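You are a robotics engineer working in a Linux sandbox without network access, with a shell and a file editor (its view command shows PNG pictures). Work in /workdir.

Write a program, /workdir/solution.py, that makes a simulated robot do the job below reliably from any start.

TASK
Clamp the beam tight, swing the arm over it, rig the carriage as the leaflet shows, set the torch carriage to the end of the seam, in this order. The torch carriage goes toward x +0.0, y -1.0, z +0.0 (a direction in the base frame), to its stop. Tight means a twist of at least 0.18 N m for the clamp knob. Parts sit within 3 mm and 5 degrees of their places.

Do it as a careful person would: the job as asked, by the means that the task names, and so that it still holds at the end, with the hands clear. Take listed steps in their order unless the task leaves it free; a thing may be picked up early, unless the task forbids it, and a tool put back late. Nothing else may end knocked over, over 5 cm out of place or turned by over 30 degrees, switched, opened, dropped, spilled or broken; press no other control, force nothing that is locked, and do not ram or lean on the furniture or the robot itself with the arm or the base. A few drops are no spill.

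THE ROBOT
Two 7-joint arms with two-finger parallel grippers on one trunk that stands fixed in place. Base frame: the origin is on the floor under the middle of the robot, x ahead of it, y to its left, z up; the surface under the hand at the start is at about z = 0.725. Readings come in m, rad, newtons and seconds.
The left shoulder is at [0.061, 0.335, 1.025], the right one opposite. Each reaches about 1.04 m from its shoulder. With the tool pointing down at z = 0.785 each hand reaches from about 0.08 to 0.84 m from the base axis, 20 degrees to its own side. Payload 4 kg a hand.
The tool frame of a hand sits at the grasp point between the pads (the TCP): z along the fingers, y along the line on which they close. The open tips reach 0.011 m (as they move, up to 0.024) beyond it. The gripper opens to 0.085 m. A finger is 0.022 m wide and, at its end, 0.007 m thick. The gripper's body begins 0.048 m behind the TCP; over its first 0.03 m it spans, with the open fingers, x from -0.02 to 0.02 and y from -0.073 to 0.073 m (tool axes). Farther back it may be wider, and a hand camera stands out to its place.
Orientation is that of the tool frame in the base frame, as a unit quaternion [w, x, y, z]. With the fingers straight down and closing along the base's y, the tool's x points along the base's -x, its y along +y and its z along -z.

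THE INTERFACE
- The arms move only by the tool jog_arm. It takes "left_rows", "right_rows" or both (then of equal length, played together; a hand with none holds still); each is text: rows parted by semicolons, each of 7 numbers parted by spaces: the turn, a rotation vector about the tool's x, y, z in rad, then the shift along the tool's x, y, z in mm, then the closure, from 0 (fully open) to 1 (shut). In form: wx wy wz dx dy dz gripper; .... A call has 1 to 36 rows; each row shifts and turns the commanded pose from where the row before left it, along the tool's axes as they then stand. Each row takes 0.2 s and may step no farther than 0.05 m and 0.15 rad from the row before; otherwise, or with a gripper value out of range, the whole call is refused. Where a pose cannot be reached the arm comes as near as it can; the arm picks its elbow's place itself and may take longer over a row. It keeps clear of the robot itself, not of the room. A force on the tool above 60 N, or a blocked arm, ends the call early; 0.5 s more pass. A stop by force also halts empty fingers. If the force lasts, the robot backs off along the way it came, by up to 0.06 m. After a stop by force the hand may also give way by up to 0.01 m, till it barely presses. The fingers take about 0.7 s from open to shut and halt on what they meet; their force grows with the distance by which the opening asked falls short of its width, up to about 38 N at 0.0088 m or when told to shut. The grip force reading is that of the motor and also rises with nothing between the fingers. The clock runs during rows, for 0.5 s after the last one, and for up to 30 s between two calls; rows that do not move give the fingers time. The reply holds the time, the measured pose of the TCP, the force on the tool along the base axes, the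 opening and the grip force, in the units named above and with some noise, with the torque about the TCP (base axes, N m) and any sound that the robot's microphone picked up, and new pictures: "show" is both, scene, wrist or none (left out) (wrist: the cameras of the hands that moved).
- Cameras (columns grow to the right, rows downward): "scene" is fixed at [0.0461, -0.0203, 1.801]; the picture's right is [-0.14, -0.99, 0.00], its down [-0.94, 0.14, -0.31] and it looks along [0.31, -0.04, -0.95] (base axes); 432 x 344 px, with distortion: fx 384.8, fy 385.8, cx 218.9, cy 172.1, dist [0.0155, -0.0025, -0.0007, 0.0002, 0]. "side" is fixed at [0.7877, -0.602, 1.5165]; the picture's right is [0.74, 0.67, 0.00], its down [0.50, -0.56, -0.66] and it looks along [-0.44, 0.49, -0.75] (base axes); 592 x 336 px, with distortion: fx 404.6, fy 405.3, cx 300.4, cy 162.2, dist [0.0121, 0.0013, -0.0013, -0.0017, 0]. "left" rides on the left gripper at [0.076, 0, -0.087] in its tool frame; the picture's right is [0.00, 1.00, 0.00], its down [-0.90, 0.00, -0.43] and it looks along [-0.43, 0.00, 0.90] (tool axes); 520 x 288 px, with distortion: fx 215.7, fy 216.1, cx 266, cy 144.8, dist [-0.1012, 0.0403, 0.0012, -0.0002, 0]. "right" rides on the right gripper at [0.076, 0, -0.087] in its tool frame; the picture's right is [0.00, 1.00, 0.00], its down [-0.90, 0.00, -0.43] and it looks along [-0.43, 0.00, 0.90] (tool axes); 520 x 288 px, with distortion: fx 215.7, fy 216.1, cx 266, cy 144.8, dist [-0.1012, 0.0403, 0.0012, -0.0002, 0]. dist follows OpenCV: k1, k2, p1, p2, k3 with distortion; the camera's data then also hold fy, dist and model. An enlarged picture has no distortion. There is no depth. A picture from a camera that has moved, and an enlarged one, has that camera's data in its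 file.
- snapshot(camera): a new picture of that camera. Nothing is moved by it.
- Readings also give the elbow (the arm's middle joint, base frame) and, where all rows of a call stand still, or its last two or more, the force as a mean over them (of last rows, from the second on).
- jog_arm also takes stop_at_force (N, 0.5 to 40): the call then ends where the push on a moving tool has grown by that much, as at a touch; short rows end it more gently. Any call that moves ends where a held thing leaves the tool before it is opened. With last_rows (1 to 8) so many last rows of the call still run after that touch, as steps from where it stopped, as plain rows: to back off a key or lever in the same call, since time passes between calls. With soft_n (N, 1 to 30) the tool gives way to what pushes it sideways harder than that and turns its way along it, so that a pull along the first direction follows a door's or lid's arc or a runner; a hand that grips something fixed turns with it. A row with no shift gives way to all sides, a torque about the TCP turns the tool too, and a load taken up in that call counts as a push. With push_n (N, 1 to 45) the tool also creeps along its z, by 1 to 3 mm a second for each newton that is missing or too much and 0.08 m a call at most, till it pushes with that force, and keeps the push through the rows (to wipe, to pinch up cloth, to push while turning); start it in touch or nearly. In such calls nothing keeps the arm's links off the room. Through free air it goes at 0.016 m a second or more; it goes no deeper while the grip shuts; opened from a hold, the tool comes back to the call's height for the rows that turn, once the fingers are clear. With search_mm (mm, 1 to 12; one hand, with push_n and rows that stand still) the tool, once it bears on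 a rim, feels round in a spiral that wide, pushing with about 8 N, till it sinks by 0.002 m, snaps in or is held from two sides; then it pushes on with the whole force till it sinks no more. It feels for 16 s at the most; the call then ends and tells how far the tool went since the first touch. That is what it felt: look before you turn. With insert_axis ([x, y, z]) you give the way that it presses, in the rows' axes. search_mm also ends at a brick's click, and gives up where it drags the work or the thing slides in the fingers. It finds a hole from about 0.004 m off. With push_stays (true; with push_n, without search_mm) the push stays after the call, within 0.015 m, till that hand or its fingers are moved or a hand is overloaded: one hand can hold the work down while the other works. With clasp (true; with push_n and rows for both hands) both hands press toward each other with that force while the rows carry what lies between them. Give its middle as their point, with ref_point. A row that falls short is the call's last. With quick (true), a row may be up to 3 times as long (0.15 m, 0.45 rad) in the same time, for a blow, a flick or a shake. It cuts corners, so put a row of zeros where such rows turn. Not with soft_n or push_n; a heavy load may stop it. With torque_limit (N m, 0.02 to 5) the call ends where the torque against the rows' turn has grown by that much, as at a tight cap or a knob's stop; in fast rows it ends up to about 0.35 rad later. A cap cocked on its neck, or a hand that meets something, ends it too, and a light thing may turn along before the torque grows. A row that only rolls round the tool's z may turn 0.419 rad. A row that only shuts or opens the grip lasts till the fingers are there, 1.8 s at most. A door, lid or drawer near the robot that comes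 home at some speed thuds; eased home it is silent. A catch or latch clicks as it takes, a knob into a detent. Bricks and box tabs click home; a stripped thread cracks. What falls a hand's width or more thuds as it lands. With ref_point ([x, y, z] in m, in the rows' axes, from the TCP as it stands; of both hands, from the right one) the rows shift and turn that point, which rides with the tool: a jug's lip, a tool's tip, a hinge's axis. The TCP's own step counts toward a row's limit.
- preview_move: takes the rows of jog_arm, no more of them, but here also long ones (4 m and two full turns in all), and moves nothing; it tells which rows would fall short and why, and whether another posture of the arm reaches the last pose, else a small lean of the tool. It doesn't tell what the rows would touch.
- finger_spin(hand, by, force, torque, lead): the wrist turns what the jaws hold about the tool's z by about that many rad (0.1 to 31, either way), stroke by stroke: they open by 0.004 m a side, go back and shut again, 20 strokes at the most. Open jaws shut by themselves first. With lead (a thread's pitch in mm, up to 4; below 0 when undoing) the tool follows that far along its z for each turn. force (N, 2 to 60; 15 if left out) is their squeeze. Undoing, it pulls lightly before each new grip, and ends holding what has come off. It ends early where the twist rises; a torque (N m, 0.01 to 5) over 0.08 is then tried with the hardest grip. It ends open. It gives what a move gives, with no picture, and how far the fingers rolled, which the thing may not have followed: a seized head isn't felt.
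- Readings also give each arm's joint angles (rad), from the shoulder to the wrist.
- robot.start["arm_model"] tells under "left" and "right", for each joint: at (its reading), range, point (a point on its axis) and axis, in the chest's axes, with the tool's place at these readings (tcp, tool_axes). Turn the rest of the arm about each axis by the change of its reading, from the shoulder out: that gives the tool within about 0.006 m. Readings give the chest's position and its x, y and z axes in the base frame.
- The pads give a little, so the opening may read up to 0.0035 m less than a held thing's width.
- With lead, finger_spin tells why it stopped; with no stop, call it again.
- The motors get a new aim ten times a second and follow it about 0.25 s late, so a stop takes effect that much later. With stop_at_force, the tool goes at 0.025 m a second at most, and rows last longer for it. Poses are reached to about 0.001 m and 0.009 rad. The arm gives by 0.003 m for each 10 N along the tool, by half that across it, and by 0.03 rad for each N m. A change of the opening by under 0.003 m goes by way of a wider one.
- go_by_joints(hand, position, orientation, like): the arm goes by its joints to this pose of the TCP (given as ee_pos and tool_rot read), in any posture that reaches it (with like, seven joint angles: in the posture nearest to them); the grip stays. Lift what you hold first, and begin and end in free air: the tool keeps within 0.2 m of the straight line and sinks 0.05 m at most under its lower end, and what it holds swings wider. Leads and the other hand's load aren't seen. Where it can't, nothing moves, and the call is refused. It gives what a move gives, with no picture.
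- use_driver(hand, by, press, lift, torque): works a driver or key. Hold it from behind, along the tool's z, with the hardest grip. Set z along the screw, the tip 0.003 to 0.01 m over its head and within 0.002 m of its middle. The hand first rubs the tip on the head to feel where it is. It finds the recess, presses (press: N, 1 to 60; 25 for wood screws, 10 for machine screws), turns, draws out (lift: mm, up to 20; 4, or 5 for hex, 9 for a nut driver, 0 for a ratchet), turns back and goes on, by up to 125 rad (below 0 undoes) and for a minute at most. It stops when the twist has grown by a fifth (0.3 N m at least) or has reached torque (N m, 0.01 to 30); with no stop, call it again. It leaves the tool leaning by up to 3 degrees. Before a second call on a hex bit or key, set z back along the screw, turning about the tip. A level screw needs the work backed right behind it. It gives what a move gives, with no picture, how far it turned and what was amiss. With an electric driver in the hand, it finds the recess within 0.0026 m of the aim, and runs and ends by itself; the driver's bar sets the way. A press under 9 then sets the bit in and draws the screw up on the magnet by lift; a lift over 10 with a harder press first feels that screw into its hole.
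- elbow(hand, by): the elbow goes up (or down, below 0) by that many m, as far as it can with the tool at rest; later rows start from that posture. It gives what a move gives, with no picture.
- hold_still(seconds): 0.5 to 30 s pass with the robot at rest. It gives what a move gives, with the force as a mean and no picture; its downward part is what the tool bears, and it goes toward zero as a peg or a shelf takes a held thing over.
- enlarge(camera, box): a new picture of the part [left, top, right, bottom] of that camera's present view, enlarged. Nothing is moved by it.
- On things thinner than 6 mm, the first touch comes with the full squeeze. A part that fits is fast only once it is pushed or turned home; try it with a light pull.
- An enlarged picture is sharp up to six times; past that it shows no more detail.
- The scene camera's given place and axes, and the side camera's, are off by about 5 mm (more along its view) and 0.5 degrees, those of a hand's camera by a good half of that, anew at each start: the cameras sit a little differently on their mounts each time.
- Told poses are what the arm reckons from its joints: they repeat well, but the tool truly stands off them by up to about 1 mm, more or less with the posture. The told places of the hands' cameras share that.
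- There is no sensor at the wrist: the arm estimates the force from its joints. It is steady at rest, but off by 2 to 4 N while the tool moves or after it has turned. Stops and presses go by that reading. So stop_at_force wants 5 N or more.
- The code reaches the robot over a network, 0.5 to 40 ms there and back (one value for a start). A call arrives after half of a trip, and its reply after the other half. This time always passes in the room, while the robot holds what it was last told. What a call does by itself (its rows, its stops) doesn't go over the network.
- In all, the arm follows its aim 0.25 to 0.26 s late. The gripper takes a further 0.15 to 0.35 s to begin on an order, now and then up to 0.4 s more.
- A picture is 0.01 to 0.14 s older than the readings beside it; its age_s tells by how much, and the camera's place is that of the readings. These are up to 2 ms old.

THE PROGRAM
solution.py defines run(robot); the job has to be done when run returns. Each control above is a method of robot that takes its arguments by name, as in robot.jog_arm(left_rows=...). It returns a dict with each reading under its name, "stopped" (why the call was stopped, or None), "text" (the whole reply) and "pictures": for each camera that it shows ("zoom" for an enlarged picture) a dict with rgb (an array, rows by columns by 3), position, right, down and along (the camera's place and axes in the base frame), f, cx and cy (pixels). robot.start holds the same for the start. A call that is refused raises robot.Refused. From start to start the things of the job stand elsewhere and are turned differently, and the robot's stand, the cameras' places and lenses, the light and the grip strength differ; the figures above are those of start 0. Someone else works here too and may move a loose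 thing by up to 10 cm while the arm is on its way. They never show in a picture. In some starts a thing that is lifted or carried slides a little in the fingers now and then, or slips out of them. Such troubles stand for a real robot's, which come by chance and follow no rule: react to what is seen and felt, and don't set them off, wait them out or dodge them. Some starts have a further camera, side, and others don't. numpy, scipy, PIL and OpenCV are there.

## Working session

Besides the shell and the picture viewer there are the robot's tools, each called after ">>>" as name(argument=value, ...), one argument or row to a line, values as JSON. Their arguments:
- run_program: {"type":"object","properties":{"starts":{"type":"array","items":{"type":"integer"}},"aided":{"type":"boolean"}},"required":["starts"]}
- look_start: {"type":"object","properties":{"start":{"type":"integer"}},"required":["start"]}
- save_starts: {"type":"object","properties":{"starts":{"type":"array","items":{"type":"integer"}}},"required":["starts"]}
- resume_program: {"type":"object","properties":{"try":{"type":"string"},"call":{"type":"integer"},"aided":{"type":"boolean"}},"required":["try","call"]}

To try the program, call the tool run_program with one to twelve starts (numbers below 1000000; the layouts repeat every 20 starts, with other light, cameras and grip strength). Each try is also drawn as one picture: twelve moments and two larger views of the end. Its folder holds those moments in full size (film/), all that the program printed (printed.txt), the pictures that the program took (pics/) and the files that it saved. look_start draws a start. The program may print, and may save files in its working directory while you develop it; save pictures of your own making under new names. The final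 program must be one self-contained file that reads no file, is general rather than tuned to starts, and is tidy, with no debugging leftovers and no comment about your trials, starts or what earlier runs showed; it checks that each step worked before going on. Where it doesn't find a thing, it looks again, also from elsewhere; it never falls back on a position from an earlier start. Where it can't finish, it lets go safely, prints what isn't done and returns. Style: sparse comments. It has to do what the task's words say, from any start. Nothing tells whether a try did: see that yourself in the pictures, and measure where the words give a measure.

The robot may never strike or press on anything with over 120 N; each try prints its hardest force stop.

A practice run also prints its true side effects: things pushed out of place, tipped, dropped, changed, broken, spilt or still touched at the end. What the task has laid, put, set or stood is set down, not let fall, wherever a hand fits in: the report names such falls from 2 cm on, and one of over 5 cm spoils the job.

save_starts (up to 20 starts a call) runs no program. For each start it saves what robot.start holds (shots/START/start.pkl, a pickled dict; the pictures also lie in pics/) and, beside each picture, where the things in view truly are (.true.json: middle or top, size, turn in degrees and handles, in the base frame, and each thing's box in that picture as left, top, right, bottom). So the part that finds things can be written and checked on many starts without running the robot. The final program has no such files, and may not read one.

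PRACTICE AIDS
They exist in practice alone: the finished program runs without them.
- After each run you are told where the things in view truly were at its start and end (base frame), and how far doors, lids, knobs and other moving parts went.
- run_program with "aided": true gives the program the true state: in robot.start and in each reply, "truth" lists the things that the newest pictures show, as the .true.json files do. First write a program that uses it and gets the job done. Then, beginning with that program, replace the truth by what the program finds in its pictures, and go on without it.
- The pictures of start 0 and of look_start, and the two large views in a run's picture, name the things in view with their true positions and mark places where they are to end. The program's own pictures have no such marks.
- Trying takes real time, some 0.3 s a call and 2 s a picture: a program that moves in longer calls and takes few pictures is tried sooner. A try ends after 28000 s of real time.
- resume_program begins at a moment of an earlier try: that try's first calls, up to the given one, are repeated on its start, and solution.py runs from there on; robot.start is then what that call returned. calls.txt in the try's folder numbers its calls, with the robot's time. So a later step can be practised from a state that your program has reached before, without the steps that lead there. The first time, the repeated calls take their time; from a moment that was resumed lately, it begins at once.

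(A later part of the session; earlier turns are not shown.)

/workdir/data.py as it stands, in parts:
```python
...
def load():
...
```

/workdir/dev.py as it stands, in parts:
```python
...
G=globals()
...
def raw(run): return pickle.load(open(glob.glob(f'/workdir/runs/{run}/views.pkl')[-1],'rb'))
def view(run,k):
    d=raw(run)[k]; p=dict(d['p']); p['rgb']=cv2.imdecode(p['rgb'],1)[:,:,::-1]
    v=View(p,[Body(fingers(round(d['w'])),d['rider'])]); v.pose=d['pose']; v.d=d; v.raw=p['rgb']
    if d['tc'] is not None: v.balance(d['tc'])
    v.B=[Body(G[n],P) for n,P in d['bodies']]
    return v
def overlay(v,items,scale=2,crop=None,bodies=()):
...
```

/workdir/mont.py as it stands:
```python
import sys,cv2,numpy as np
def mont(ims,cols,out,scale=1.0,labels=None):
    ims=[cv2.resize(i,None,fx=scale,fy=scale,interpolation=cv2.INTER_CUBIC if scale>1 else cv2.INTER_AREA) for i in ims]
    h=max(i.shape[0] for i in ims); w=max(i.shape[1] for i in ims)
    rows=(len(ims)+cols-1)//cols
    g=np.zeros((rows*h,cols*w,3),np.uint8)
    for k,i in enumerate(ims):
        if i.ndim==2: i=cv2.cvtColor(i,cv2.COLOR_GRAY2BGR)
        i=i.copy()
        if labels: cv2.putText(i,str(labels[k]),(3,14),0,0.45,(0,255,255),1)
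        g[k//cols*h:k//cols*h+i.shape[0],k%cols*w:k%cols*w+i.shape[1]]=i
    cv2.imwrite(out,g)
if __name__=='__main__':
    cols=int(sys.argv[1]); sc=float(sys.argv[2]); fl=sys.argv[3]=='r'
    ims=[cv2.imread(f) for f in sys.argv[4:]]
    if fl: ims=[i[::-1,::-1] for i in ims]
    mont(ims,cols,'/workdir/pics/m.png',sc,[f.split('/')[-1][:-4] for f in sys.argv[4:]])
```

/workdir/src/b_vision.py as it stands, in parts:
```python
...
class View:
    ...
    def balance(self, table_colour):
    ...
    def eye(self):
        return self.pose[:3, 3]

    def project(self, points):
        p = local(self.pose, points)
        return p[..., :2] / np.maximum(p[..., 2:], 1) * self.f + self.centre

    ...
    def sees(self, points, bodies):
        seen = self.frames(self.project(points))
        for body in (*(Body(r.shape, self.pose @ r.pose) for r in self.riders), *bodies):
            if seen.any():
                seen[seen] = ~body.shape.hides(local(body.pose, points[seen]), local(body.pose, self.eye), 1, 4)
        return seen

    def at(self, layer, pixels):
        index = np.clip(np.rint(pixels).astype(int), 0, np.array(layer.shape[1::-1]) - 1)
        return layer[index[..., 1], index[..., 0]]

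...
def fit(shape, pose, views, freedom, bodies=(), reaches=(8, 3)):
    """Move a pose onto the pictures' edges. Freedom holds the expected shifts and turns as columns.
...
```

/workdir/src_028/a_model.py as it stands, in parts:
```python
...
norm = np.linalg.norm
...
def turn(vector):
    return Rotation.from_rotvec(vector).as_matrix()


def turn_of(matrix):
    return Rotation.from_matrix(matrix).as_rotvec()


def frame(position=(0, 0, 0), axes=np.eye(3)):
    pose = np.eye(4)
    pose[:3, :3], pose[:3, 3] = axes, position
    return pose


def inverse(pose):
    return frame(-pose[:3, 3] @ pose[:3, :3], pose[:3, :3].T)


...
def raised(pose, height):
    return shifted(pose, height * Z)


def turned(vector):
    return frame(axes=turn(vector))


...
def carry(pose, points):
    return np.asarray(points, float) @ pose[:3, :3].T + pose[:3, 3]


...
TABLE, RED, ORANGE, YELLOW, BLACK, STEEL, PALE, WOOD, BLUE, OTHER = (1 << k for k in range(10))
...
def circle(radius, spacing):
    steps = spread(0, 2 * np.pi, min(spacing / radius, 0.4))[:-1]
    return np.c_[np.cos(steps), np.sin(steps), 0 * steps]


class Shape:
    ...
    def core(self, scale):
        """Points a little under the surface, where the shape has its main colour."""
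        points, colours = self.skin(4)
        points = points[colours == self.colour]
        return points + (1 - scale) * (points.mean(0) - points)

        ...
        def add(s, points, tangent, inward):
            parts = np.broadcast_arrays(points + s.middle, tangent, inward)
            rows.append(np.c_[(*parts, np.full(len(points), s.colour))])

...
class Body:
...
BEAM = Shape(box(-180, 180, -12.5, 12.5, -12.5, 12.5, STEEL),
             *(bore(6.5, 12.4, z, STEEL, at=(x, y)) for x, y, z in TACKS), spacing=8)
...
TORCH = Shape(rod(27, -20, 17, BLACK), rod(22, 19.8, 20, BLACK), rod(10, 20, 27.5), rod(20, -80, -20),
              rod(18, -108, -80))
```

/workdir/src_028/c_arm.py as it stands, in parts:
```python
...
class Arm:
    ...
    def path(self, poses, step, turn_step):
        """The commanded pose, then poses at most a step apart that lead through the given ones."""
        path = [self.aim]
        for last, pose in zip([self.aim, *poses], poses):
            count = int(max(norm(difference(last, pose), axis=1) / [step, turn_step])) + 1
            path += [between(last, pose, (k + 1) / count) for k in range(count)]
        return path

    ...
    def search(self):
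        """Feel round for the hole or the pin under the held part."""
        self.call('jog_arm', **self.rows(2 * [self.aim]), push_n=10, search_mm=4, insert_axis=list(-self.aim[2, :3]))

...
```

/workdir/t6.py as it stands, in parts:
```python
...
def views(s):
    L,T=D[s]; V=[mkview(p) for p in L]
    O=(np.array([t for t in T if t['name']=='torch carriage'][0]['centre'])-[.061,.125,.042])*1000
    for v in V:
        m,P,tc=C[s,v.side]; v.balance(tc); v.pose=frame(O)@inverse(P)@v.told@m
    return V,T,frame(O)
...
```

```bash
cd /workdir; cat > t31.py <<'E'
from dev import *
G['GAMMA']=1
PAL={TABLE:(120,120,120),RED:(0,0,255),ORANGE:(0,128,255),YELLOW:(0,255,255),BLACK:(60,0,60),STEEL:(0,255,0),PALE:(255,255,255),WOOD:(80,140,180),BLUE:(255,0,0)}
def cls(v):
    im=np.zeros(v.classes.shape+(3,),np.uint8)
    for c,p in PAL.items(): im[v.classes&c>0]=p
    return im
if __name__=='__main__':
    r=sys.argv[1]; ks=list(map(int,sys.argv[2:])); ims=[]
    V=[view(r,k) for k in ks]
    for v in V:
        if v.d['tc'] is None: v.balance([d for d in raw(r) if d['side']==v.d['side']][-1]['tc'])
    s=lambda im:cv2.resize(im,None,fx=300/im.shape[1],fy=300/im.shape[1],interpolation=cv2.INTER_AREA)
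    for v in V: print(v.d['side'],v.d['tc'])
    mont([s(v.raw[:,:,::-1]) for v in V]+[s(cls(v)) for v in V],len(ks),'pics/m.png',1,ks+ks)
E
python t31.py 034_start1004 24 25 26 27 28; cp pics/m.png pics/m1.png; grep -n "" runs/034_start1064/log.txt | grep -A38 "PLAN torch left cost 2.6" | cut -d: -f2- | sed 's/ q \[[^]]*\]//' | cut -c1-200;  python t31.py 034_start1064 92 93 94 95 96
```

```text
right [115.92 121.   115.48]
right [115.92 121.   115.48]
right [115.92 121.   115.48]
right [115.92 121.   115.48]
left [121.13 115.79 109.83]
PLAN torch left cost 2.6 seat True grasp [ 0.0  0.0 13.0] pick [  38.3 -330.8  126.0] y133 l0 put [-49.0 110.0 178.0] y135 l0 1.0s
 490 1018.3 l travel/go/go_to_see              [   4.4 -289.0  346.4] y133 l0 e[0.2 0.7 0.2] r[1 2 3] F [ 1.0 -2.1  0.4] w85.3 
 491 1019.6 l travel/go/go_to_see              [   4.4 -289.0  346.8] y133 l0 e[0.2 0.7 0.6] r[-3  3  5] F [ 1.1 -2.6 -0.7] w85.3 
 492 view 90 approach/fit_part
 494 1021.3 l travel/go/go_to_see              [   2.1 -291.6  248.2] y133 l0 e[ 0.5 -0.0  0.6] r[-2  1 -4] F [ 2.4 -1.9  1.0] w85.3 
 495 1022.9 l travel/go/go_to_see              [   2.2 -291.6  214.6] y133 l0 e[ 0.6 -0.0 -0.1] r[-2  1 -4] F [ 1.4 -3.6 -0.2] w85.3 
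 496 view 91 close_views/approach/fit_part
 498 1024.7 l travel/go/approach               [  37.7 -331.0  201.8] y133 l0 e[-0.6 -0.2  1.5] r[-3  3 -4] F [ 1.0 -1.4  1.2] w41.2 
 499 1026.0 l travel/go/approach               [  38.5 -330.8  185.9] y133 l0 e[ 0.2 -0.0 -0.1] r[ 1 -3  3] F [-0.2 -3.0  0.6] w41.2 
 500 view 92 approach/fit_part
NOTE examine/approach/fit_part torch q0.61 True [  38.5 -330.7  113.7] z[ 0.0 -0.0 57.3] x133.1 d[0.1 0.1 0.7]
 501 1027.4 l reach_in/take/fit_part           [  38.6 -330.9  178.3] y133 l0 e[ 0.2 -0.2 -0.4] r[ 1 -3  3] F [ 1.4 -1.5  0.4] w41.2 
 502 1030.5 l reach_in/take/fit_part           [  38.7 -330.9  125.5] y133 l0 e[ 0.3 -0.2 -1.2] r[ 1 -3  3] F [-0.7 -0.6  0.0] w41.2 
 503 1031.8 l grip/take/fit_part               [  38.5 -330.9  126.8] y133 l0 e[-0.0 -0.2  0.5] r[ 1 -2  2] F [-1.2 -2.4 -1.2] w26.7 
 504 1035.2 l take/fit_part                    [  38.4 -331.1  228.1] y133 l0 e[-0.0 -0.3  0.6] r[ 0 -1  1] F [-1.7 -0.5 -5.8] w26.7 
 506 1041.6 l travel/go/lower                  [-48.0 110.6 289.1] y135 l0 e[0.9 0.7 1.0] r[3 0 0] F [ 0.8 -1.5 -2.0] w27.2 
 507 1042.9 l travel/go/lower                  [-48.1 110.4 288.2] y135 l0 e[0.8 0.5 0.1] r[ 3  2 -2] F [ 0.0 -1.2 -2.8] w27.2 
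 508 view 93 check_hold/lower/insert
HOLD torch view 93 sup 0.37 d [ 6.6  0.6 14.3] deg [ 0.0  1.8 -0.0] foot [ 9.9  0.6 14.3]
## slid torch 16 s0.37
## 508 TROUBLE the torch does not go into its place
 509 1044.0 l grip/let_go                      [-48.2 110.4 288.2] y135 l0 e[0.4 0.4 0.0] r[ 2  1 -1] F [ 0.4 -1.1 -2.8] w27.2 
 511 1050.5 l travel/go/lower                  [  38.6 -331.0  239.0] y133 l0 e[ 0.0 -0.2  0.2] r[ 1 -4  0] F [ 0.7  0.5 -3.1] w27.2 
 512 1051.8 l travel/go/lower                  [  38.3 -331.2  238.7] y133 l0 e[-0.3 -0.4 -0.1] r[ 0 -6  0] F [ 0.2 -0.3 -3.3] w27.2 
 513 view 94 check_hold/lower/set_down
HOLD torch view 94 sup 0.34 d [ 5.9  0.7 15.0] deg [ 0.1  1.1 -0.0] foot [ 8.0  0.6 14.9]
## slid torch 16 s0.34
 514 1053.9 l lower/set_down/let_go            [  38.4 -330.6  230.4] y133 l1 e[-0.2  0.2  4.6] r[-3 -8  2] F [-0.7  0.2  2.9] w27.2 
 515 1055.0 l settle/lower/set_down            [  38.8 -330.6  230.1] y133 l0 e[0.2 0.2 9.8] r[-5 -3  0] F [-1.8  4.4 11.9] w27.2 
 516 1056.3 l feel/sink/lower                  [  38.5 -330.6  230.3] y133 l0 e[ -0.3   0.0 109.5] r[5 2 0] F [-1.1  0.3  0.5] w27.2 {'stopped': "stopped in row 4 (left hand): TOUCH"}
 517 1073.5 l search/lower/set_down            [  35.1 -334.4  229.0] y135 l0  F [-1.9 -0.2  6.4] w26.7 {'the left tool went since the first touch': [-0.0033, -0.0041, -0.0011]}
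## search torch
 518 1074.8 l feel/sink/lower                  [  36.0 -335.0  229.2] y135 l0 e[  0.9  -0.6 108.4] r[-2  1  0] F [-1.6  2.0  0.5] w26.7 {'stopped': "stopped in row 4 (left hand): TOUCH"}
 519 1076.2 l lower/set_down/let_go            [  36.9 -335.4  238.8] y135 l0 e[ 1.5 -0.8 -0.0] r[ 0 -2  2] F [-0.9  1.6 -4.2] w26.7 
 520 view 95 check_hold/lower/set_down
HOLD torch view 95 sup 0.36 d [12.8  0.1  7.1] deg [ 0.3  1.4 -0.0] foot [15.4 -0.5  7.1]
## slid torch 15 s0.36
## 520 TROUBLE the torch does not go into its place
 521 1078.7 l feel/sink/let_go                 [  36.5 -335.2  229.1] y135 l0 e[  0.6  -0.3 229.1] r[-2 -5  1] F [ 1.2 -1.6  0.4] w26.7 {'stopped': "stopped in row 7 (left hand): TOUCH"}
left [123.95 116.34 109.73]
left [123.95 116.34 109.73]
left [123.95 116.34 109.73]
left [123.95 116.34 109.73]
left [123.95 116.34 109.73]
```

View /workdir/pics/m1.png

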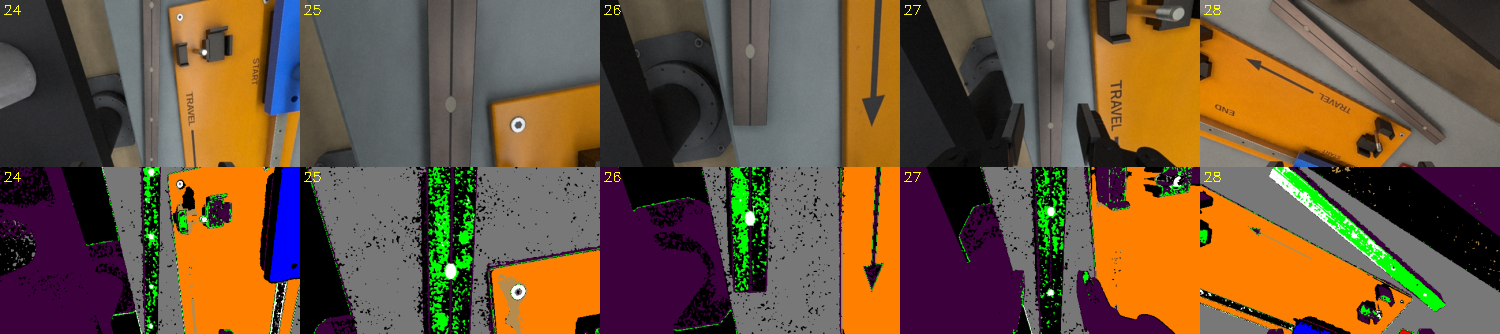

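View /workdir/pics/m.png

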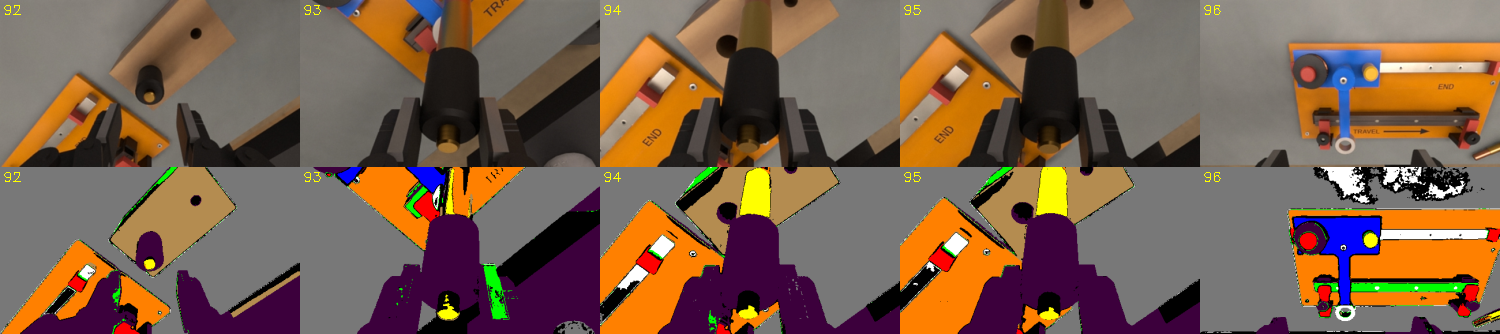

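```bash
cd /workdir; cat > t32.py <<'E'
# trait statistics of each part in close views, over many runs
from dev import *
import re
from multiprocessing import Pool
N={'beam':'BEAM','clamp strap':'STRAP','clamp knob':'KNOB','brake disc':'DISC','wire spool':'SPOOL','spool cap':'CAP','push handle':'HANDLE','torch':'TORCH'}
def tr(c): return np.c_[c[:,1],(c[:,0]-c[:,1])/(c[:,0]+c[:,1]),(c[:,1]-c[:,2])/(c[:,1]+c[:,2])]
def one(r):
    out=[]; ks=[]; R=raw(r); cnt={}
    for l in open(f'runs/{r}/log.txt'):
        m=re.match(r'\s*\d+ view (\d+) (\S+)',l)
        if m: ks.append(int(m[1]))
        m=re.match(r'NOTE (examine\S*) (.*) q([\d.]+) \w+ \[(.*?)\] z\[(.*?)\] x(\S+)',l)
        if m:
            sh=G[N[m[2]]]; z=np.array(m[5].split(),float); cnt[m[2]]=cnt.get(m[2],0)+1
            if abs(z[2])<56 or cnt[m[2]]>6 or float(m[3])<0.2: continue
            P=frame(np.array(m[4].split(),float),turn(np.radians(float(m[6]))*Z))
            for k in ks[-(3 if sh is BEAM else 2):]:
                v=view(r,k); B=[b for b in v.B if not(b.shape is sh and norm(b.position-P[:3,3])<30)]
                pts=carry(P,sh.core(.85)); pts=pts[v.sees(pts,B)]
                if len(pts)<30: continue
                px=v.project(pts)
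                ring=P[:3,3]*[1,1,0]+(circle(1,.02)*50); ring=ring[v.sees(ring,B+[Body(sh,raised(P,0))])]
                out.append(dict(r=r,k=k,name=N[m[2]],who=m[1],q=float(m[3]),T=tr(v.at(v.image,px)),share=(v.at(v.classes,px)&sh.colour>0).mean(),tab=tr(v.at(v.image,v.project(ring)))))
    return out
if __name__=='__main__':
    runs=[r.split('/')[-1] for r in sorted(glob.glob('runs/02[013578]_*')+glob.glob('runs/034_*')) if os.path.exists(r+'/views.pkl')]
    D=sum(Pool(8).map(one,runs),[]); pickle.dump(D,open('traits.pkl','wb')); print(len(runs),len(D))
    for n in N.values():
        d=sorted([x for x in D if x['name']==n],key=lambda x:x['share']); seen=set(); print(n,'share pct',np.percentile([x['share'] for x in d],[0,1,5,50]),'q',np.percentile([x['q'] for x in d],[0,1,5,50]))
        for x in d:
            if x['r'] in seen: continue
            seen.add(x['r'])
            if len(seen)>4: break
            print('   ',x['r'],x['k'],x['who'][8:16],'q',x['q'],'%.2f'%x['share'],np.median(x['T'],0)*[1,100,100])
E
nproc; time python t32.py
```

```text
2
84 3877
BEAM share pct [0.24 0.34 0.84 0.99] q [0.21 0.22 0.59 0.72]
    034_start1004 27 approach q 0.23 0.24 [ 0.76  5.63 -0.41]
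    034_start1064 29 fit_part q 0.64 0.71 [0.9  6.4  0.31]
    027_start241 26 approach q 0.69 0.74 [0.51 6.93 3.92]
    025_start221 26 approach q 0.67 0.76 [0.55 7.12 3.7 ]
STRAP share pct [0.97 0.97 0.98 1.  ] q [0.83 0.84 0.86 0.91]
    027_start243 39 approach q 0.9 0.97 [ 0.58 40.95  5.49]
    020_start145 33 approach q 0.86 0.97 [ 0.6  36.75  4.05]
    020_start148 33 approach q 0.87 0.97 [ 0.67 35.26  4.18]
    021_start200 33 approach q 0.92 0.97 [ 0.69 37.13  3.97]
KNOB share pct [0.   0.88 0.9  0.97] q [0.32 0.75 0.79 0.85]
    020_start131 58 approach q 0.32 0.00 [ 0.87  0.03 -0.12]
    025_start222 46 approach q 0.33 0.00 [ 0.95 -0.5  -0.38]
    027_start235 54 approach q 0.33 0.00 [ 0.84 -0.58 -0.19]
    020_start135 48 fit_part q 0.76 0.86 [0.31 2.65 2.76]
DISC share pct [0.77 0.8  0.88 0.94] q [0.68 0.71 0.74 0.8 ]
    025_start219 80 fit_part q 0.71 0.77 [0.89 3.88 3.77]
    034_start1026 66 fit_part q 0.78 0.79 [1.12 2.73 2.68]
    034_start1064 64 approach q 0.79 0.79 [1.3  2.35 2.8 ]
    028_start253 74 fit_part q 0.68 0.83 [1.22 3.93 2.68]
SPOOL share pct [0.01 0.88 0.92 1.  ] q [0.23 0.43 0.83 0.87]
    027_start241 71 approach q 0.23 0.01 [ 0.82 -0.22  0.19]
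    020_start145 71 approach q 0.27 0.06 [0.75 0.15 0.16]
    027_start238 177 fit_part q 0.76 0.79 [0.36 2.2  1.13]
    034_start1084 73 fit_part q 0.83 0.86 [ 0.48  1.07 -0.25]
CAP share pct [0. 1. 1. 1.] q [0.3  0.7  0.78 0.84]
    034_start1079 78 approach q 0.3 0.00 [ 0.9  -0.05  0.02]
    025_start229 92 fit_part q 0.86 0.99 [ 0.48 44.53  7.51]
    028_start248 80 fit_part q 0.86 0.99 [ 0.46 45.07  7.65]
    034_start1026 80 fit_part q 0.86 1.00 [ 0.48 43.23  7.44]
HANDLE share pct [0.48 0.7  0.75 0.99] q [0.41 0.63 0.66 0.74]
    020_start136 94 fit_part q 0.41 0.48 [ 0.92 16.7  63.12]
    021_start203 98 approach q 0.66 0.69 [ 0.77 15.16 59.59]
    023_start203 92 approach q 0.65 0.71 [ 0.72 15.13 63.05]
    020_start139 88 fit_part q 0.73 0.72 [ 1.32 12.79 45.67]
TORCH share pct [0.27 0.66 0.77 0.85] q [0.51 0.52 0.55 0.62]
    020_start142 95 fit_part q 0.62 0.27 [0.49 4.67 0.65]
    027_start239 91 approach q 0.56 0.65 [0.47 3.94 1.02]
    020_start138 107 fit_part q 0.58 0.65 [0.52 4.73 2.6 ]
    025_start219 105 approach q 0.53 0.68 [0.47 3.81 1.03]
real	2m24.368s
user	4m8.772s
sys	0m16.484s
```

```bash
cd /workdir; cat > t33.py <<'E'
from dev import *
r='034_start1064'; ims=[]
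for k in (93,94):
    v=view(r,k); H=v.d['hand']; g=v.d['held']
    fr=np.kron(np.eye(2),H[:3,:3])*[5,.5,5,.01,.15,.01]; T=[]
    for a in np.arange(-.5,.51,.1):
        for down in (0,6,12):
            p,s=fit(TORCH,raised(H@turned(a*Y)@g,-down),[v],fr,v.B,(6,3,1.5)); T.append((s,a,down,p))
    T.sort(key=lambda t:-t[0])
    for s,a,down,p in T[:4]: print(k,'%.2f %.1f'%(s,a),down,(p-H@g)[:3,3]@H[:3,:3],np.degrees(turn_of(p[:3,:3]@(H@g)[:3,:3].T))@H[:3,:3])
    ims+=[overlay(v,[(TORCH,H@g)],1),overlay(v,[(TORCH,T[0][3])],1)]
mont(ims,4,'pics/m.png',.75,[0,1,2,3])
E
python t33.py
```

```text
93 0.59 0.3 12 [ 5.97  0.19 16.98] [-0.88 17.98  0.15]
93 0.58 0.2 12 [ 2.16  0.31 20.2 ] [-1.56 12.43  0.18]
93 0.49 0.5 12 [ 3.45  0.45 20.06] [-0.23 28.63  0.06]
93 0.48 0.4 12 [ 3.47  0.54 19.85] [-0.21 28.21  0.07]
94 0.48 -0.5 6 [-7.59  0.13  2.73] [  0.07 -33.25   0.02]
94 0.44 0.2 12 [ 4.38  0.68 13.29] [-0.95  9.13  0.05]
94 0.41 0.1 12 [ 3.75  0.35 12.14] [-0.69  5.78  0.04]
94 0.40 -0.5 0 [-6.02  0.07 -1.88] [ -0.14 -29.84  -0.04]
```

View /workdir/pics/m.png

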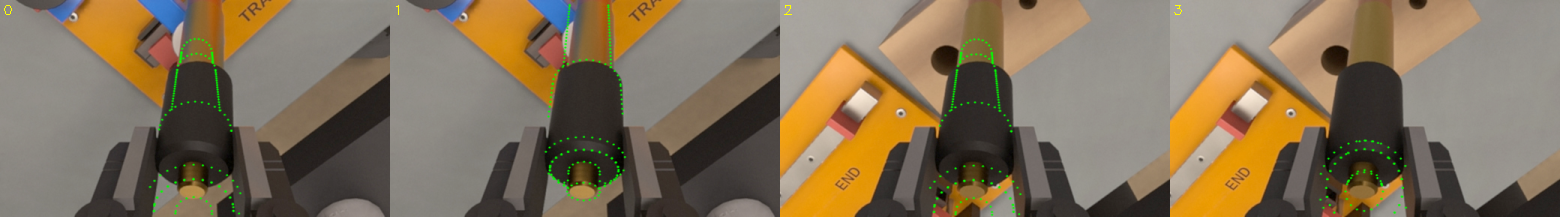

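```bash
cd /workdir; sed -n 1,265p src/c_arm.py
```

```text
# ---------------------------------------------------------------- arms

TABLE_HEIGHT, OPEN = 725, 85.2
UPPER_ARM, FOREARM, WRIST = 420.8, 314.3, 309.5
NEAREST, FARTHEST = 275, 720
ELBOW_ON_TOP = [0, 0.4, 0, 1.4, 0, 1.4, 0]

PALM = Shape(box(-20, 20, -73, 73, -78, -48), box(-32, 32, -73, 73, -100, -78), rod(100, -340, -100),
             box(-55, -30, -17, 17, -128, -82), box(30, 100, -17, 17, -125, -80), box(0, 78, -47, 47, -190, -135))


class Trouble(Exception):
    """A step did not go as planned."""


def tip(opening):
    """How far the fingertips reach beyond the TCP."""
    return np.sqrt(57.15 ** 2 - (opening / 2 - 4.9) ** 2) - 32.5


@lru_cache(None)
def fingers(opening):
    t, y = tip(opening), opening / 2
    return Shape(*both_ends(box(-11, 11, y, y + 7, t - 38, t), box(-13.5, 13.5, y + 6, y + 15, t - 28, t - 7),
                            box(-20, 20, y + 7, y + 33, t - 50, t - 28)))


def facing(yaw, pitch=0):
    """Tool axes that point down. At yaw 0 the camera is on the side toward the robot."""
    return turn(yaw * Z) @ turn((np.pi + pitch) * Y)


def yaw_of(poses):
    return np.arctan2(-poses[..., 0, 1] - poses[..., 1, 0], poses[..., 1, 1] - poses[..., 0, 0])


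def agree(a, b):
    return (norm(difference(a, b), axis=1) < [5, 0.04]).all()


def nearest_angle(value, to):
    return to + (value - to + np.pi) % (2 * np.pi) - np.pi


def free_height(pose, points, bodies, margin):
    """How low the pose can come from above, its own height at the least, with a margin round it."""
    height = max(pose[2, 3], 360)
    points = carry(pose, points) - (pose[2, 3] + 10) * Z
    while height > pose[2, 3]:
        room = gaps(points + height * Z, bodies, margin + 45).min() - margin
        if room < 1:
            return height
        height -= room + 4
    return pose[2, 3]


class Link:
    """The robot, its newest readings and the sounds it has heard."""

    def __init__(self, robot):
        self.robot, self.last, self.sounds = robot, robot.start, []

    def act(self, control, **arguments):
        try:
            self.last = getattr(self.robot, control)(**arguments)
        except self.robot.Refused as refusal:
            raise Trouble(str(refusal)) from refusal
        if self.last.get('heard'):
            self.sounds.append(str(self.last['heard']))
        return self.last['stopped'] or ''

    def clicked(self):
        return any('snap' in sound or 'click' in sound for sound in self.sounds)


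class Arm:
    def __init__(self, link, side):
        self.link, self.side, self.sign = link, side, 1 if side == 'left' else -1
        start = link.robot.start
        self.lens = start['pictures'][side]
        self.camera = inverse(self.reading) @ camera_pose(self.lens)
        self.base, self.mount, self.offset = frame(-TABLE_HEIGHT * Z), frame(), np.zeros(3)
        first, second = np.array(start['arm_model'][side]['point'][:2])
        self.shoulder = 1000 * (np.r_[first[:2], second[2]] @ np.array(start['chest axes']) + start['chest position'])
        self.command, self.opening, self.held = self.reading, OPEN, None
        self.table_colour, self.stations, self.missed = None, [], []

    def read(self, name):
        return np.array(self.link.last[f'{self.side}_{name}'])

    @property
    def reading(self):
        return frame(1000 * self.read('ee_pos'), Rotation.from_quat(np.roll(self.read('tool_rot'), -1)).as_matrix())

    @property
    def pose(self):
        return self.base @ shifted(self.reading, self.offset)

    @property
    def aim(self):
        return self.base @ shifted(self.command, self.offset)

    @property
    def width(self):
        return 1000 * float(self.read('grip_width'))

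    @property
    def loaded(self):
        return self.held is not None and self.width > 6

    @property
    def twisted(self):
        """Whether the shoulder has flipped over, which leaves its first joint little room."""
        return abs(self.read('joint angles')[[0, 2]].sum()) > 2.8

    @property
    def points(self):
        """Points on the hand and on what it holds, in the tool's frame."""
        points = [PALM.skin(14)[0], fingers(round(max(self.width, self.opening))).skin(7)[0]]
        return np.vstack(points + ([carry(self.held.pose, self.held.shape.skin(5)[0])] if self.held else []))

    def wrist_from_shoulder(self, poses):
        return poses[..., :3, 3] - WRIST * poses[..., :3, 2] - carry(self.base, self.shoulder)

    def strain(self, poses):
        """How awkward tool poses are for this arm; infinite where they are out of reach."""
        x, y, z = self.wrist_from_shoulder(poses).T
        span, azimuth = np.sqrt(x * x + y * y + z * z), np.arctan2(y, x)
        fold = (span ** 2 + FOREARM ** 2 - UPPER_ARM ** 2) / (2 * span * FOREARM)
        slope = np.arcsin(z / span) - np.arccos(np.clip(fold, -1, 1))
        forearm = np.c_[np.cos(slope) * np.cos(azimuth), np.cos(slope) * np.sin(azimuth), np.sin(slope)]
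        roll = nearest_angle(yaw_of(poses) - azimuth - np.pi, 0)
        lean = np.arccos(np.clip(-poses[:, 2, 2], -1, 1))
        across = -self.sign * local(self.base, poses[:, :3, 3])[:, 1]
        cost = (5 * lean + 0.5 * (roll / 2.2) ** 6 + np.maximum(across, 0) / 200
                + np.maximum(0, np.maximum(350 - span, span - 650)) / 40)
        for pose in self.missed:
            apart = poses - pose
            cost += (norm(apart[:, :3, 3], axis=1) < 130) * np.where(norm(apart[:, :3, :3], axis=(1, 2)) < 0.6, 20, 6)
        able = ((span > NEAREST + 5) & (span < FARTHEST - 5) & ((forearm * poses[:, :3, 2]).sum(1) > -0.35)
                & (lean < 1.02) & (across < 320) & (-self.sign * y < 600) & ((x > 70) | (self.sign * y > 150)))
        return np.where(able, cost, np.inf)

    def within_reach(self, pose, spare=0):
        """The pose, shifted on the level till the wrist can be there."""
        wrist = self.wrist_from_shoulder(pose)
        limits = np.sqrt(np.maximum(np.square([NEAREST + spare, FARTHEST - spare]) - wrist[2] ** 2, 240 ** 2))
        level = wrist * [1, 1, 0]
        return shifted(pose, unit(level) * np.clip(norm(level), *limits) - level)

    def path(self, poses, step, turn_step):
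        """The commanded pose, then poses at most a step apart that lead through the given ones."""
        path = [self.aim]
        for last, pose in zip([self.aim, *poses], poses):
            count = int(max(norm(difference(last, pose), axis=1) / [step, turn_step])) + 1
            path += [between(last, pose, (k + 1) / count) for k in range(count)]
        return path

    def rows(self, path):
        rows = [(*twist, *shift, 1 - self.opening / OPEN) for shift, twist in map(difference, path, path[1:])]
        return {f'{self.side}_rows': ';'.join(' '.join(f'{value:.5f}' for value in row) for row in rows)}

    def track(self, path):
        """Keep count of the commanded pose: where on the path the tool got, less a share of its miss."""
        here = self.pose
        poses = [between(a, b, k / 16) for a, b in zip(path, path[1:]) for k in range(16)] + path[-1:]
        aim = min(poses, key=lambda pose: norm((pose - here)[:3, 3]))
        aim = between(aim, here, 0.35) if agree(aim, here) else here
        self.command = shifted(inverse(self.base) @ aim, -self.offset)

    def call(self, control, **arguments):
        """A control that leaves the commanded pose wherever the tool ends."""
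        stop = self.link.act(control, **arguments)
        self.command = self.reading
        return stop

    def move(self, poses, step=None, **options):
        """Go through the poses. Returns whether a touch ended the move."""
        path = self.path(poses, step or (18 if self.held else 42), 0.1 if self.held else 0.145)
        for leg in (path[k:k + 37] for k in range(0, len(path) - 1, 36)):
            stop = self.call('jog_arm', **self.rows(leg), **options)
            if stop and 'as much as was asked' not in stop:
                raise Trouble(stop)
            self.track(leg if stop else leg[-1:])
            if stop:
                return True
        return False

    def settle(self, pose):
        for _ in range(4):
            self.move(2 * [pose], 4)
            if norm((self.pose - pose)[:2, 3]) < 0.35:
                return

    def grip(self, opening):
        self.opening = min(opening, OPEN)
        self.move([self.aim])

    def feel(self, shift, force=7, step=2.5):
        """Move by the shift, or till a touch. Returns whether something was touched."""
        return self.move([shifted(self.aim, shift)], step, stop_at_force=force)

    def sink(self, floor):
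        """Go straight down till the hand or its load bears on something, or the TCP is at the floor."""
        for _ in range(4):
            height = self.pose[2, 3]
            if not self.feel((floor - height) * Z) or height - self.pose[2, 3] < 0.8 or self.pose[2, 3] < floor + 7:
                return

    def search(self):
        """Feel round for the hole or the pin under the held part."""
        self.call('jog_arm', **self.rows(2 * [self.aim]), push_n=10, search_mm=4, insert_axis=list(-self.aim[2, :3]))

    def route(self, goal, bodies, extra_turns):
        """Poses that lead over all bodies to the goal, rising and sinking only once."""
        start = self.aim
        forearm = carry(self.reading, -WRIST * Z) - 1000 * self.read('elbow') + 0.1 * self.wrist_from_shoulder(start)
        wrist = self.wrist_from_shoulder(goal)
        roll = np.pi - self.sign * self.read('joint angles')[6]
        yaws = (nearest_angle(yaw_of(start), np.arctan2(forearm[1], forearm[0]) + roll),
                nearest_angle(yaw_of(goal), np.arctan2(wrist[1], wrist[0]) + np.pi) + 2 * np.pi * extra_turns)
        a, b = (np.r_[pose[:3, 3], swing(-Z, pose[:3, 2]), yaw] for pose, yaw in zip((start, goal), yaws))
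        if self.held:
            a[2] = b[2] = min(a[2], b[2])
        count = int(max(norm((b - a)[:3]) / 35, norm((b - a)[3:]) / 0.14)) + 2
        way = [frame(v[:3], turn(v[3:6]) @ facing(v[6])) for v in np.linspace(a, b, count)[1:-1]]
        poses = [start, *map(self.within_reach, way), goal]
        heights = [free_height(pose, self.points, bodies, 10 if self.held else 22) for pose in poses]
        heights = np.minimum(np.maximum.accumulate(heights), np.maximum.accumulate(heights[::-1])[::-1])
        return [raised(pose, h - pose[2, 3]) for pose, h in zip(poses, ndimage.maximum_filter1d(heights, 3))] + [goal]

    def can_follow(self, route):
        path = [self.aim] + [route[k] for k in np.unique(np.linspace(0, len(route) - 1, 36).astype(int))]
        with suppress(self.link.robot.Refused):
            return 'every row is in reach' in self.link.robot.preview_move(**self.rows(path))
        return False

    def travel(self, goal, bodies):
        if self.twisted and not self.held:
            self.change_posture(self.aim)
        for _ in range(3):
            route = next(filter(self.can_follow, (self.route(goal, bodies, k) for k in (0, -1, 1))), None)
            if route:
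                self.move(route[:-1])
                self.move([route[-2]] + 3 * [goal], 18)
                if agree(self.pose, goal):
                    return
            elif not self.change_posture(self.aim if self.twisted else goal):
                break
        self.missed.append(goal)
        raise Trouble(f'the {self.side} arm does not get where it should')

    def change_posture(self, goal):
        """Go by the joints to a pose high over the goal. Returns whether there was a way."""
        here, there = (self.within_reach(raised(p, max(0, 360 - p[2, 3])), 30) for p in (self.aim, goal))
        self.move([raised(self.aim, max(0, 220 - self.aim[2, 3])), here])
        there = inverse(self.base) @ there
        with suppress(Trouble):
            self.call('go_by_joints', hand=self.side, position=(there[:3, 3] / 1000).tolist(), like=ELBOW_ON_TOP,
                      orientation=np.roll(Rotation.from_matrix(there[:3, :3]).as_quat(), 1).tolist())
            return True
        return False
```

```bash
cd /workdir; grep -E "^ *(504|506|507)\b" runs/034_start1064/calls.txt | cut -c1-900; grep -h "^HOLD" runs/02[013578]_*/log.txt runs/034_*/log.txt | python -c "
import sys,re,numpy as np
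for l in sys.stdin:
    d=np.array(re.search(r' d \[(.*?)\]',l)[1].split(),float); s=float(re.search(r'sup (\S+)',l)[1])
    if np.linalg.norm(d)>4 or s<.5: print(re.sub(r'view \d+','',l[5:]).split('foot')[0])
"
```

```text
504 1035.2 s jog_arm
506 1041.6 s jog_arm
507 1042.9 s jog_arm
clamp strap  sup 0.82 d [-0.9  0.2  4.9] deg [0.0 0.6 0.0] 
beam  sup 0.74 d [-0.1 -0.4  5.0] deg [-0.1 -0.0 -0.1] 
push handle  sup 0.49 d [-0.6  0.3  0.5] deg [-0.2  1.2  0.2] 
wire spool  sup 0.31 d [ 0.6  0.1 -0.7] deg [-0.3  0.7  0.0] 
wire spool  sup 0.22 d [ 1.1 -0.2  0.2] deg [ 0.0  3.7 -0.0] 
wire spool  sup 0.25 d [ 1.2  0.1 -3.6] deg [ 0.0  8.6 -0.0] 
wire spool  sup 0.75 d [-0.3 -0.1 12.3] deg [-0.0  0.5  0.0] 
spool cap  sup 0.32 d [ 0.0 -0.2 -0.7] deg [-0.0 -1.0  0.0] 
spool cap  sup 0.49 d [-0.3  0.3 -0.2] deg [0.0 1.9 0.2] 
spool cap  sup 0.32 d [-0.6 -0.3 -1.1] deg [-0.0  1.7 -0.0] 
spool cap  sup 0.31 d [ 0.4  0.3 -0.1] deg [0.0 7.3 0.1] 
beam  sup 0.70 d [-1.4 -0.3 10.7] deg [-0.1 -0.1  0.0] 
wire spool  sup 0.76 d [ 3.7 -0.1 17.2] deg [-0.1  0.0  0.0] 
beam  sup 0.48 d [-0.6 -0.2  0.1] deg [-0.1 -0.2 -0.2] 
wire spool  sup 0.74 d [-1.2 -0.2 13.5] deg [-0.0  0.4  0.0] 
wire spool  sup 0.14 d [-0.7 -0.1  0.1] deg [-0.0 -1.2  0.0] 
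beam  sup 0.75 d [-0.0  0.2 11.7] deg [ 0.1 -0.1 -0.1] 
clamp knob  sup 0.74 d [ 0.1 -0.2  7.3] deg [-0.1  1.6  0.0] 
push handle  sup 0.44 d [ 0.6  0.2 -0.7] deg [ 0.1 -0.0  0.0] 
clamp strap  sup 0.80 d [-0.2 -0.3  4.0] deg [-0.0 -0.3  0.1] 
torch  sup 0.37 d [ 6.6  0.6 14.3] deg [ 0.0  1.8 -0.0] 
torch  sup 0.34 d [ 5.9  0.7 15.0] deg [ 0.1  1.1 -0.0] 
torch  sup 0.36 d [12.8  0.1  7.1] deg [ 0.3  1.4 -0.0] 
torch  sup 0.66 d [-7.0 -0.2  6.0] deg [ 0.0  0.8 -0.1] 
```

```bash
cd /workdir; cat > t33.py <<'E'
from dev import *
r='034_start1064'; ims=[]
for k in (93,94):
    v=view(r,k); H=v.d['hand']; g=v.d['held']
    fr=np.kron(np.eye(2),H[:3,:3])*[5,.5,5,.01,.15,.01]; T=[]; t0=time.time()
    piv=frame(15*Z)
    for a in np.arange(-.75,.76,.15):
      for down in (0,6,12,18,24):
        for aside in (-6,0,6):
            p,s=fit(TORCH,H@piv@turned(a*Y)@inverse(piv)@frame((aside,0,down))@g,[v],fr,v.B,(6,3,1.5)); T.append((s,a,(down,aside),p))
    T.sort(key=lambda t:-t[0]); print(time.time()-t0)
    for s,a,down,p in T[:6]: print(k,'%.2f %.1f'%(s,a),down,(p-H@g)[:3,3]@H[:3,:3],np.degrees(turn_of(p[:3,:3]@(H@g)[:3,:3].T))@H[:3,:3],carry(p,-108*Z))
    ims+=[overlay(v,[(TORCH,T[0][3])],1),overlay(v,[(TORCH,T[1][3])],1)]
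mont(ims,4,'pics/m.png',.75,[0,1,2,3])
E
python t33.py
cat > t34.py <<'E'
from dev import *
import matplotlib; matplotlib.use('Agg')
E
python t34.py 2>&1 | tail -1
python - <<'E'
import pickle,numpy as np
np.set_printoptions(suppress=True,precision=2,linewidth=200)
D=pickle.load(open('/workdir/traits.pkl','rb'))
for n,key in (('BEAM','T'),('BEAM','tab'),('DISC','T'),('HANDLE','T'),('SPOOL','T'),('KNOB','T'),('TORCH','T'),('CAP','T'),('STRAP','T')):
    M=np.array([np.median(x[key],0)*[1,100,100] for x in D if x['name']==n and (x['share']>.1) and len(x[key])>10 and (key=='T' or 'approach' in x['who'])])
    print(n,key,*[np.percentile(M[:,k],[0,2,50,98,100]) for k in range(3)])
E
```

```text
6.011057138442993
93 0.60 0.3 (24, 0) [ 5.64  0.19 17.56] [-0.97 18.11  0.19] [-22.17  81.81 154.73]
93 0.60 0.3 (18, 6) [ 6.16  0.15 16.82] [-0.9  17.99  0.15] [-21.82  81.73 155.4 ]
93 0.59 0.3 (18, -6) [ 5.53  0.18 17.6 ] [-0.9  17.94  0.16] [-22.35  82.2  154.6 ]
93 0.59 0.5 (18, 0) [ 5.96  0.17 17.08] [-0.9  18.13  0.11] [-21.78  81.69 155.22]
93 0.59 0.3 (18, 0) [ 5.91  0.16 17.13] [-0.9  17.99  0.14] [-21.99  81.91 155.09]
93 0.59 0.3 (24, -6) [ 4.67  0.36 18.76] [-0.84 18.55  0.15] [-22.24  81.99 153.79]
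5.581707715988159
94 0.49 0.6 (24, -6) [ 5.11  0.28 18.28] [-0.61 18.04  0.02] [  64.35 -360.09  104.75]
94 0.49 -0.8 (6, -6) [-10.16  -0.12   2.24] [ -0.07 -44.3   -0.03] [ -19.97 -268.74  145.7 ]
94 0.49 -0.8 (12, -6) [-11.24  -0.19   3.75] [ -0.08 -43.94  -0.03] [ -20.32 -268.26  143.72]
94 0.48 0.3 (18, 0) [ 5.67  0.05 17.56] [-0.63 17.36  0.09] [  64.02 -359.48  105.07]
94 0.48 0.3 (18, 6) [ 6.15  0.07 16.91] [-0.62 17.39  0.1 ] [  64.37 -359.88  105.75]
94 0.48 0.3 (24, 0) [ 5.27  0.15 17.93] [-0.68 16.84  0.1 ] [  62.97 -358.65  104.41]
ModuleNotFoundError: No module named 'matplotlib'
BEAM T [0.46 0.52 0.74 1.   1.09] [5.24 5.48 6.93 7.46 7.95] [-0.41 -0.12  3.23  3.82  4.38]
BEAM tab [0.71 0.72 0.84 0.98 0.99] [-1.87 -1.74 -0.73  0.14  0.17] [-3.52 -3.5  -0.13  0.26  0.27]
DISC T [0.89 1.08 1.29 1.67 1.76] [1.79 2.42 3.56 4.02 4.09] [-0.89  2.28  2.79  3.4   3.77]
HANDLE T [0.72 0.77 1.12 1.46 1.57] [ 9.52 10.94 12.86 15.14 16.7 ] [36.64 39.33 53.47 62.86 64.35]
SPOOL T [0.22 0.27 0.41 0.57 0.68] [-0.75  0.94  2.21  3.2   3.88] [-1.13 -0.94  0.35  1.69  2.59]
KNOB T [0.19 0.25 0.41 0.55 0.6 ] [-0.7   0.35  2.07  3.13  3.41] [-3.83 -2.11  0.38  2.06  3.1 ]
TORCH T [0.17 0.2  0.35 0.52 0.57] [ 0.09  1.04  3.37  7.63 10.21] [-2.59 -1.7   0.78  6.83  7.51]
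CAP T [0.35 0.42 0.55 0.7  0.77] [31.59 36.73 41.27 44.92 45.26] [2.88 4.28 5.8  7.7  8.2 ]
STRAP T [0.43 0.46 0.59 0.73 0.81] [31.83 34.18 40.65 44.21 45.52] [1.38 3.19 5.31 7.22 8.19]
```

View /workdir/pics/m.png

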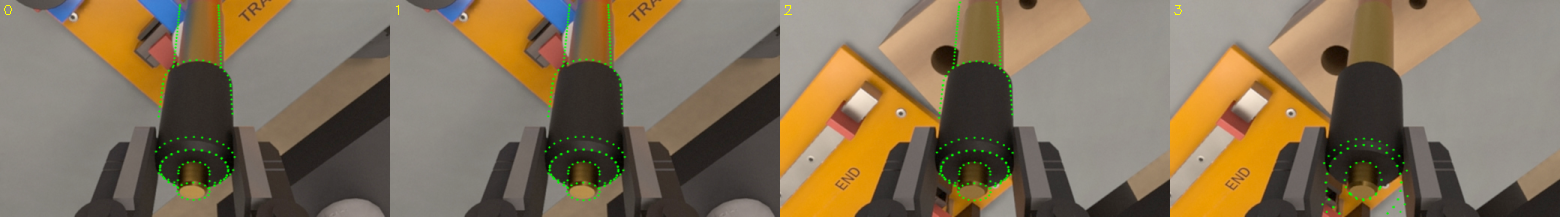

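```bash
cd /workdir; python - <<'E'
import pickle,numpy as np
np.set_printoptions(suppress=True,precision=2,linewidth=200)
D=pickle.load(open('/workdir/traits.pkl','rb'))
A=[x for x in D if 'approach' in x['who'] and len(x['tab'])>60 and x['share']>.1]
for n in ('BEAM','DISC','KNOB','SPOOL'):
    M=np.array([(np.median(x['T'],0)-np.median(x['tab'],0))*[1,100,100] for x in A if x['name']==n])
    print(n,*[np.percentile(M[:,k],[0,2,50,98,100]) for k in (1,2)])
R={}
for x in A:
    if x['name'] in('HANDLE','TORCH'): continue
    R.setdefault(x['r'],[]).append(np.median(x['tab'],0)*[1,100,100])
L=[(np.min(v,0)[2],r,np.min(v,0),np.max(v,0)) for r,v in R.items()]
for l in sorted(L)[:8]: print(l[1:])
for l in sorted(L,key=lambda l:-l[3][2])[:4]: print(l[1:])
E
python t31.py 034_start1004 0 2 4 5 6
```

```text
BEAM [6.53 6.6  7.2  8.02 8.06] [2.44 2.45 3.45 3.91 4.41]
DISC [2.33 3.23 3.82 4.38 4.71] [-0.89  1.96  2.79  3.46  3.6 ]
KNOB [0.18 1.5  2.48 3.32 4.  ] [-2.94 -0.75  0.6   2.14  2.53]
SPOOL [0.3  1.83 2.52 3.67 4.23] [-0.78 -0.35  0.58  1.74  2.46]
('020_start131', array([ 0.72, -3.45, -3.56]), array([1.09, 0.12, 0.1 ]))
('034_start1004', array([ 0.71, -1.58, -3.52]), array([ 0.79, -1.38, -3.38]))
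('034_start1064', array([ 0.76, -1.72, -2.41]), array([ 1.16, -0.41,  0.15]))
('034_start1084', array([ 0.76, -1.71, -2.3 ]), array([ 1.21, -0.78, -0.02]))
('025_start226', array([ 0.9 , -1.85, -2.05]), array([ 1.12, -0.65,  0.01]))
('021_start204', array([ 0.74, -1.14, -2.03]), array([1.11, 0.27, 0.21]))
('023_start219', array([ 0.86, -2.01, -1.91]), array([1.13, 0.29, 0.52]))
('025_start219', array([ 0.81, -2.  , -1.9 ]), array([1.08, 0.28, 0.64]))
('025_start219', array([ 0.81, -2.  , -1.9 ]), array([1.08, 0.28, 0.64]))
('034_start1079', array([ 0.87, -1.69, -1.39]), array([1.07, 0.33, 0.6 ]))
('027_start239', array([ 0.89, -1.61, -1.27]), array([1.11, 0.21, 0.58]))
('023_start217', array([ 0.75, -0.48, -0.68]), array([1.06, 0.29, 0.58]))
right None
right None
right None
left None
left None
```

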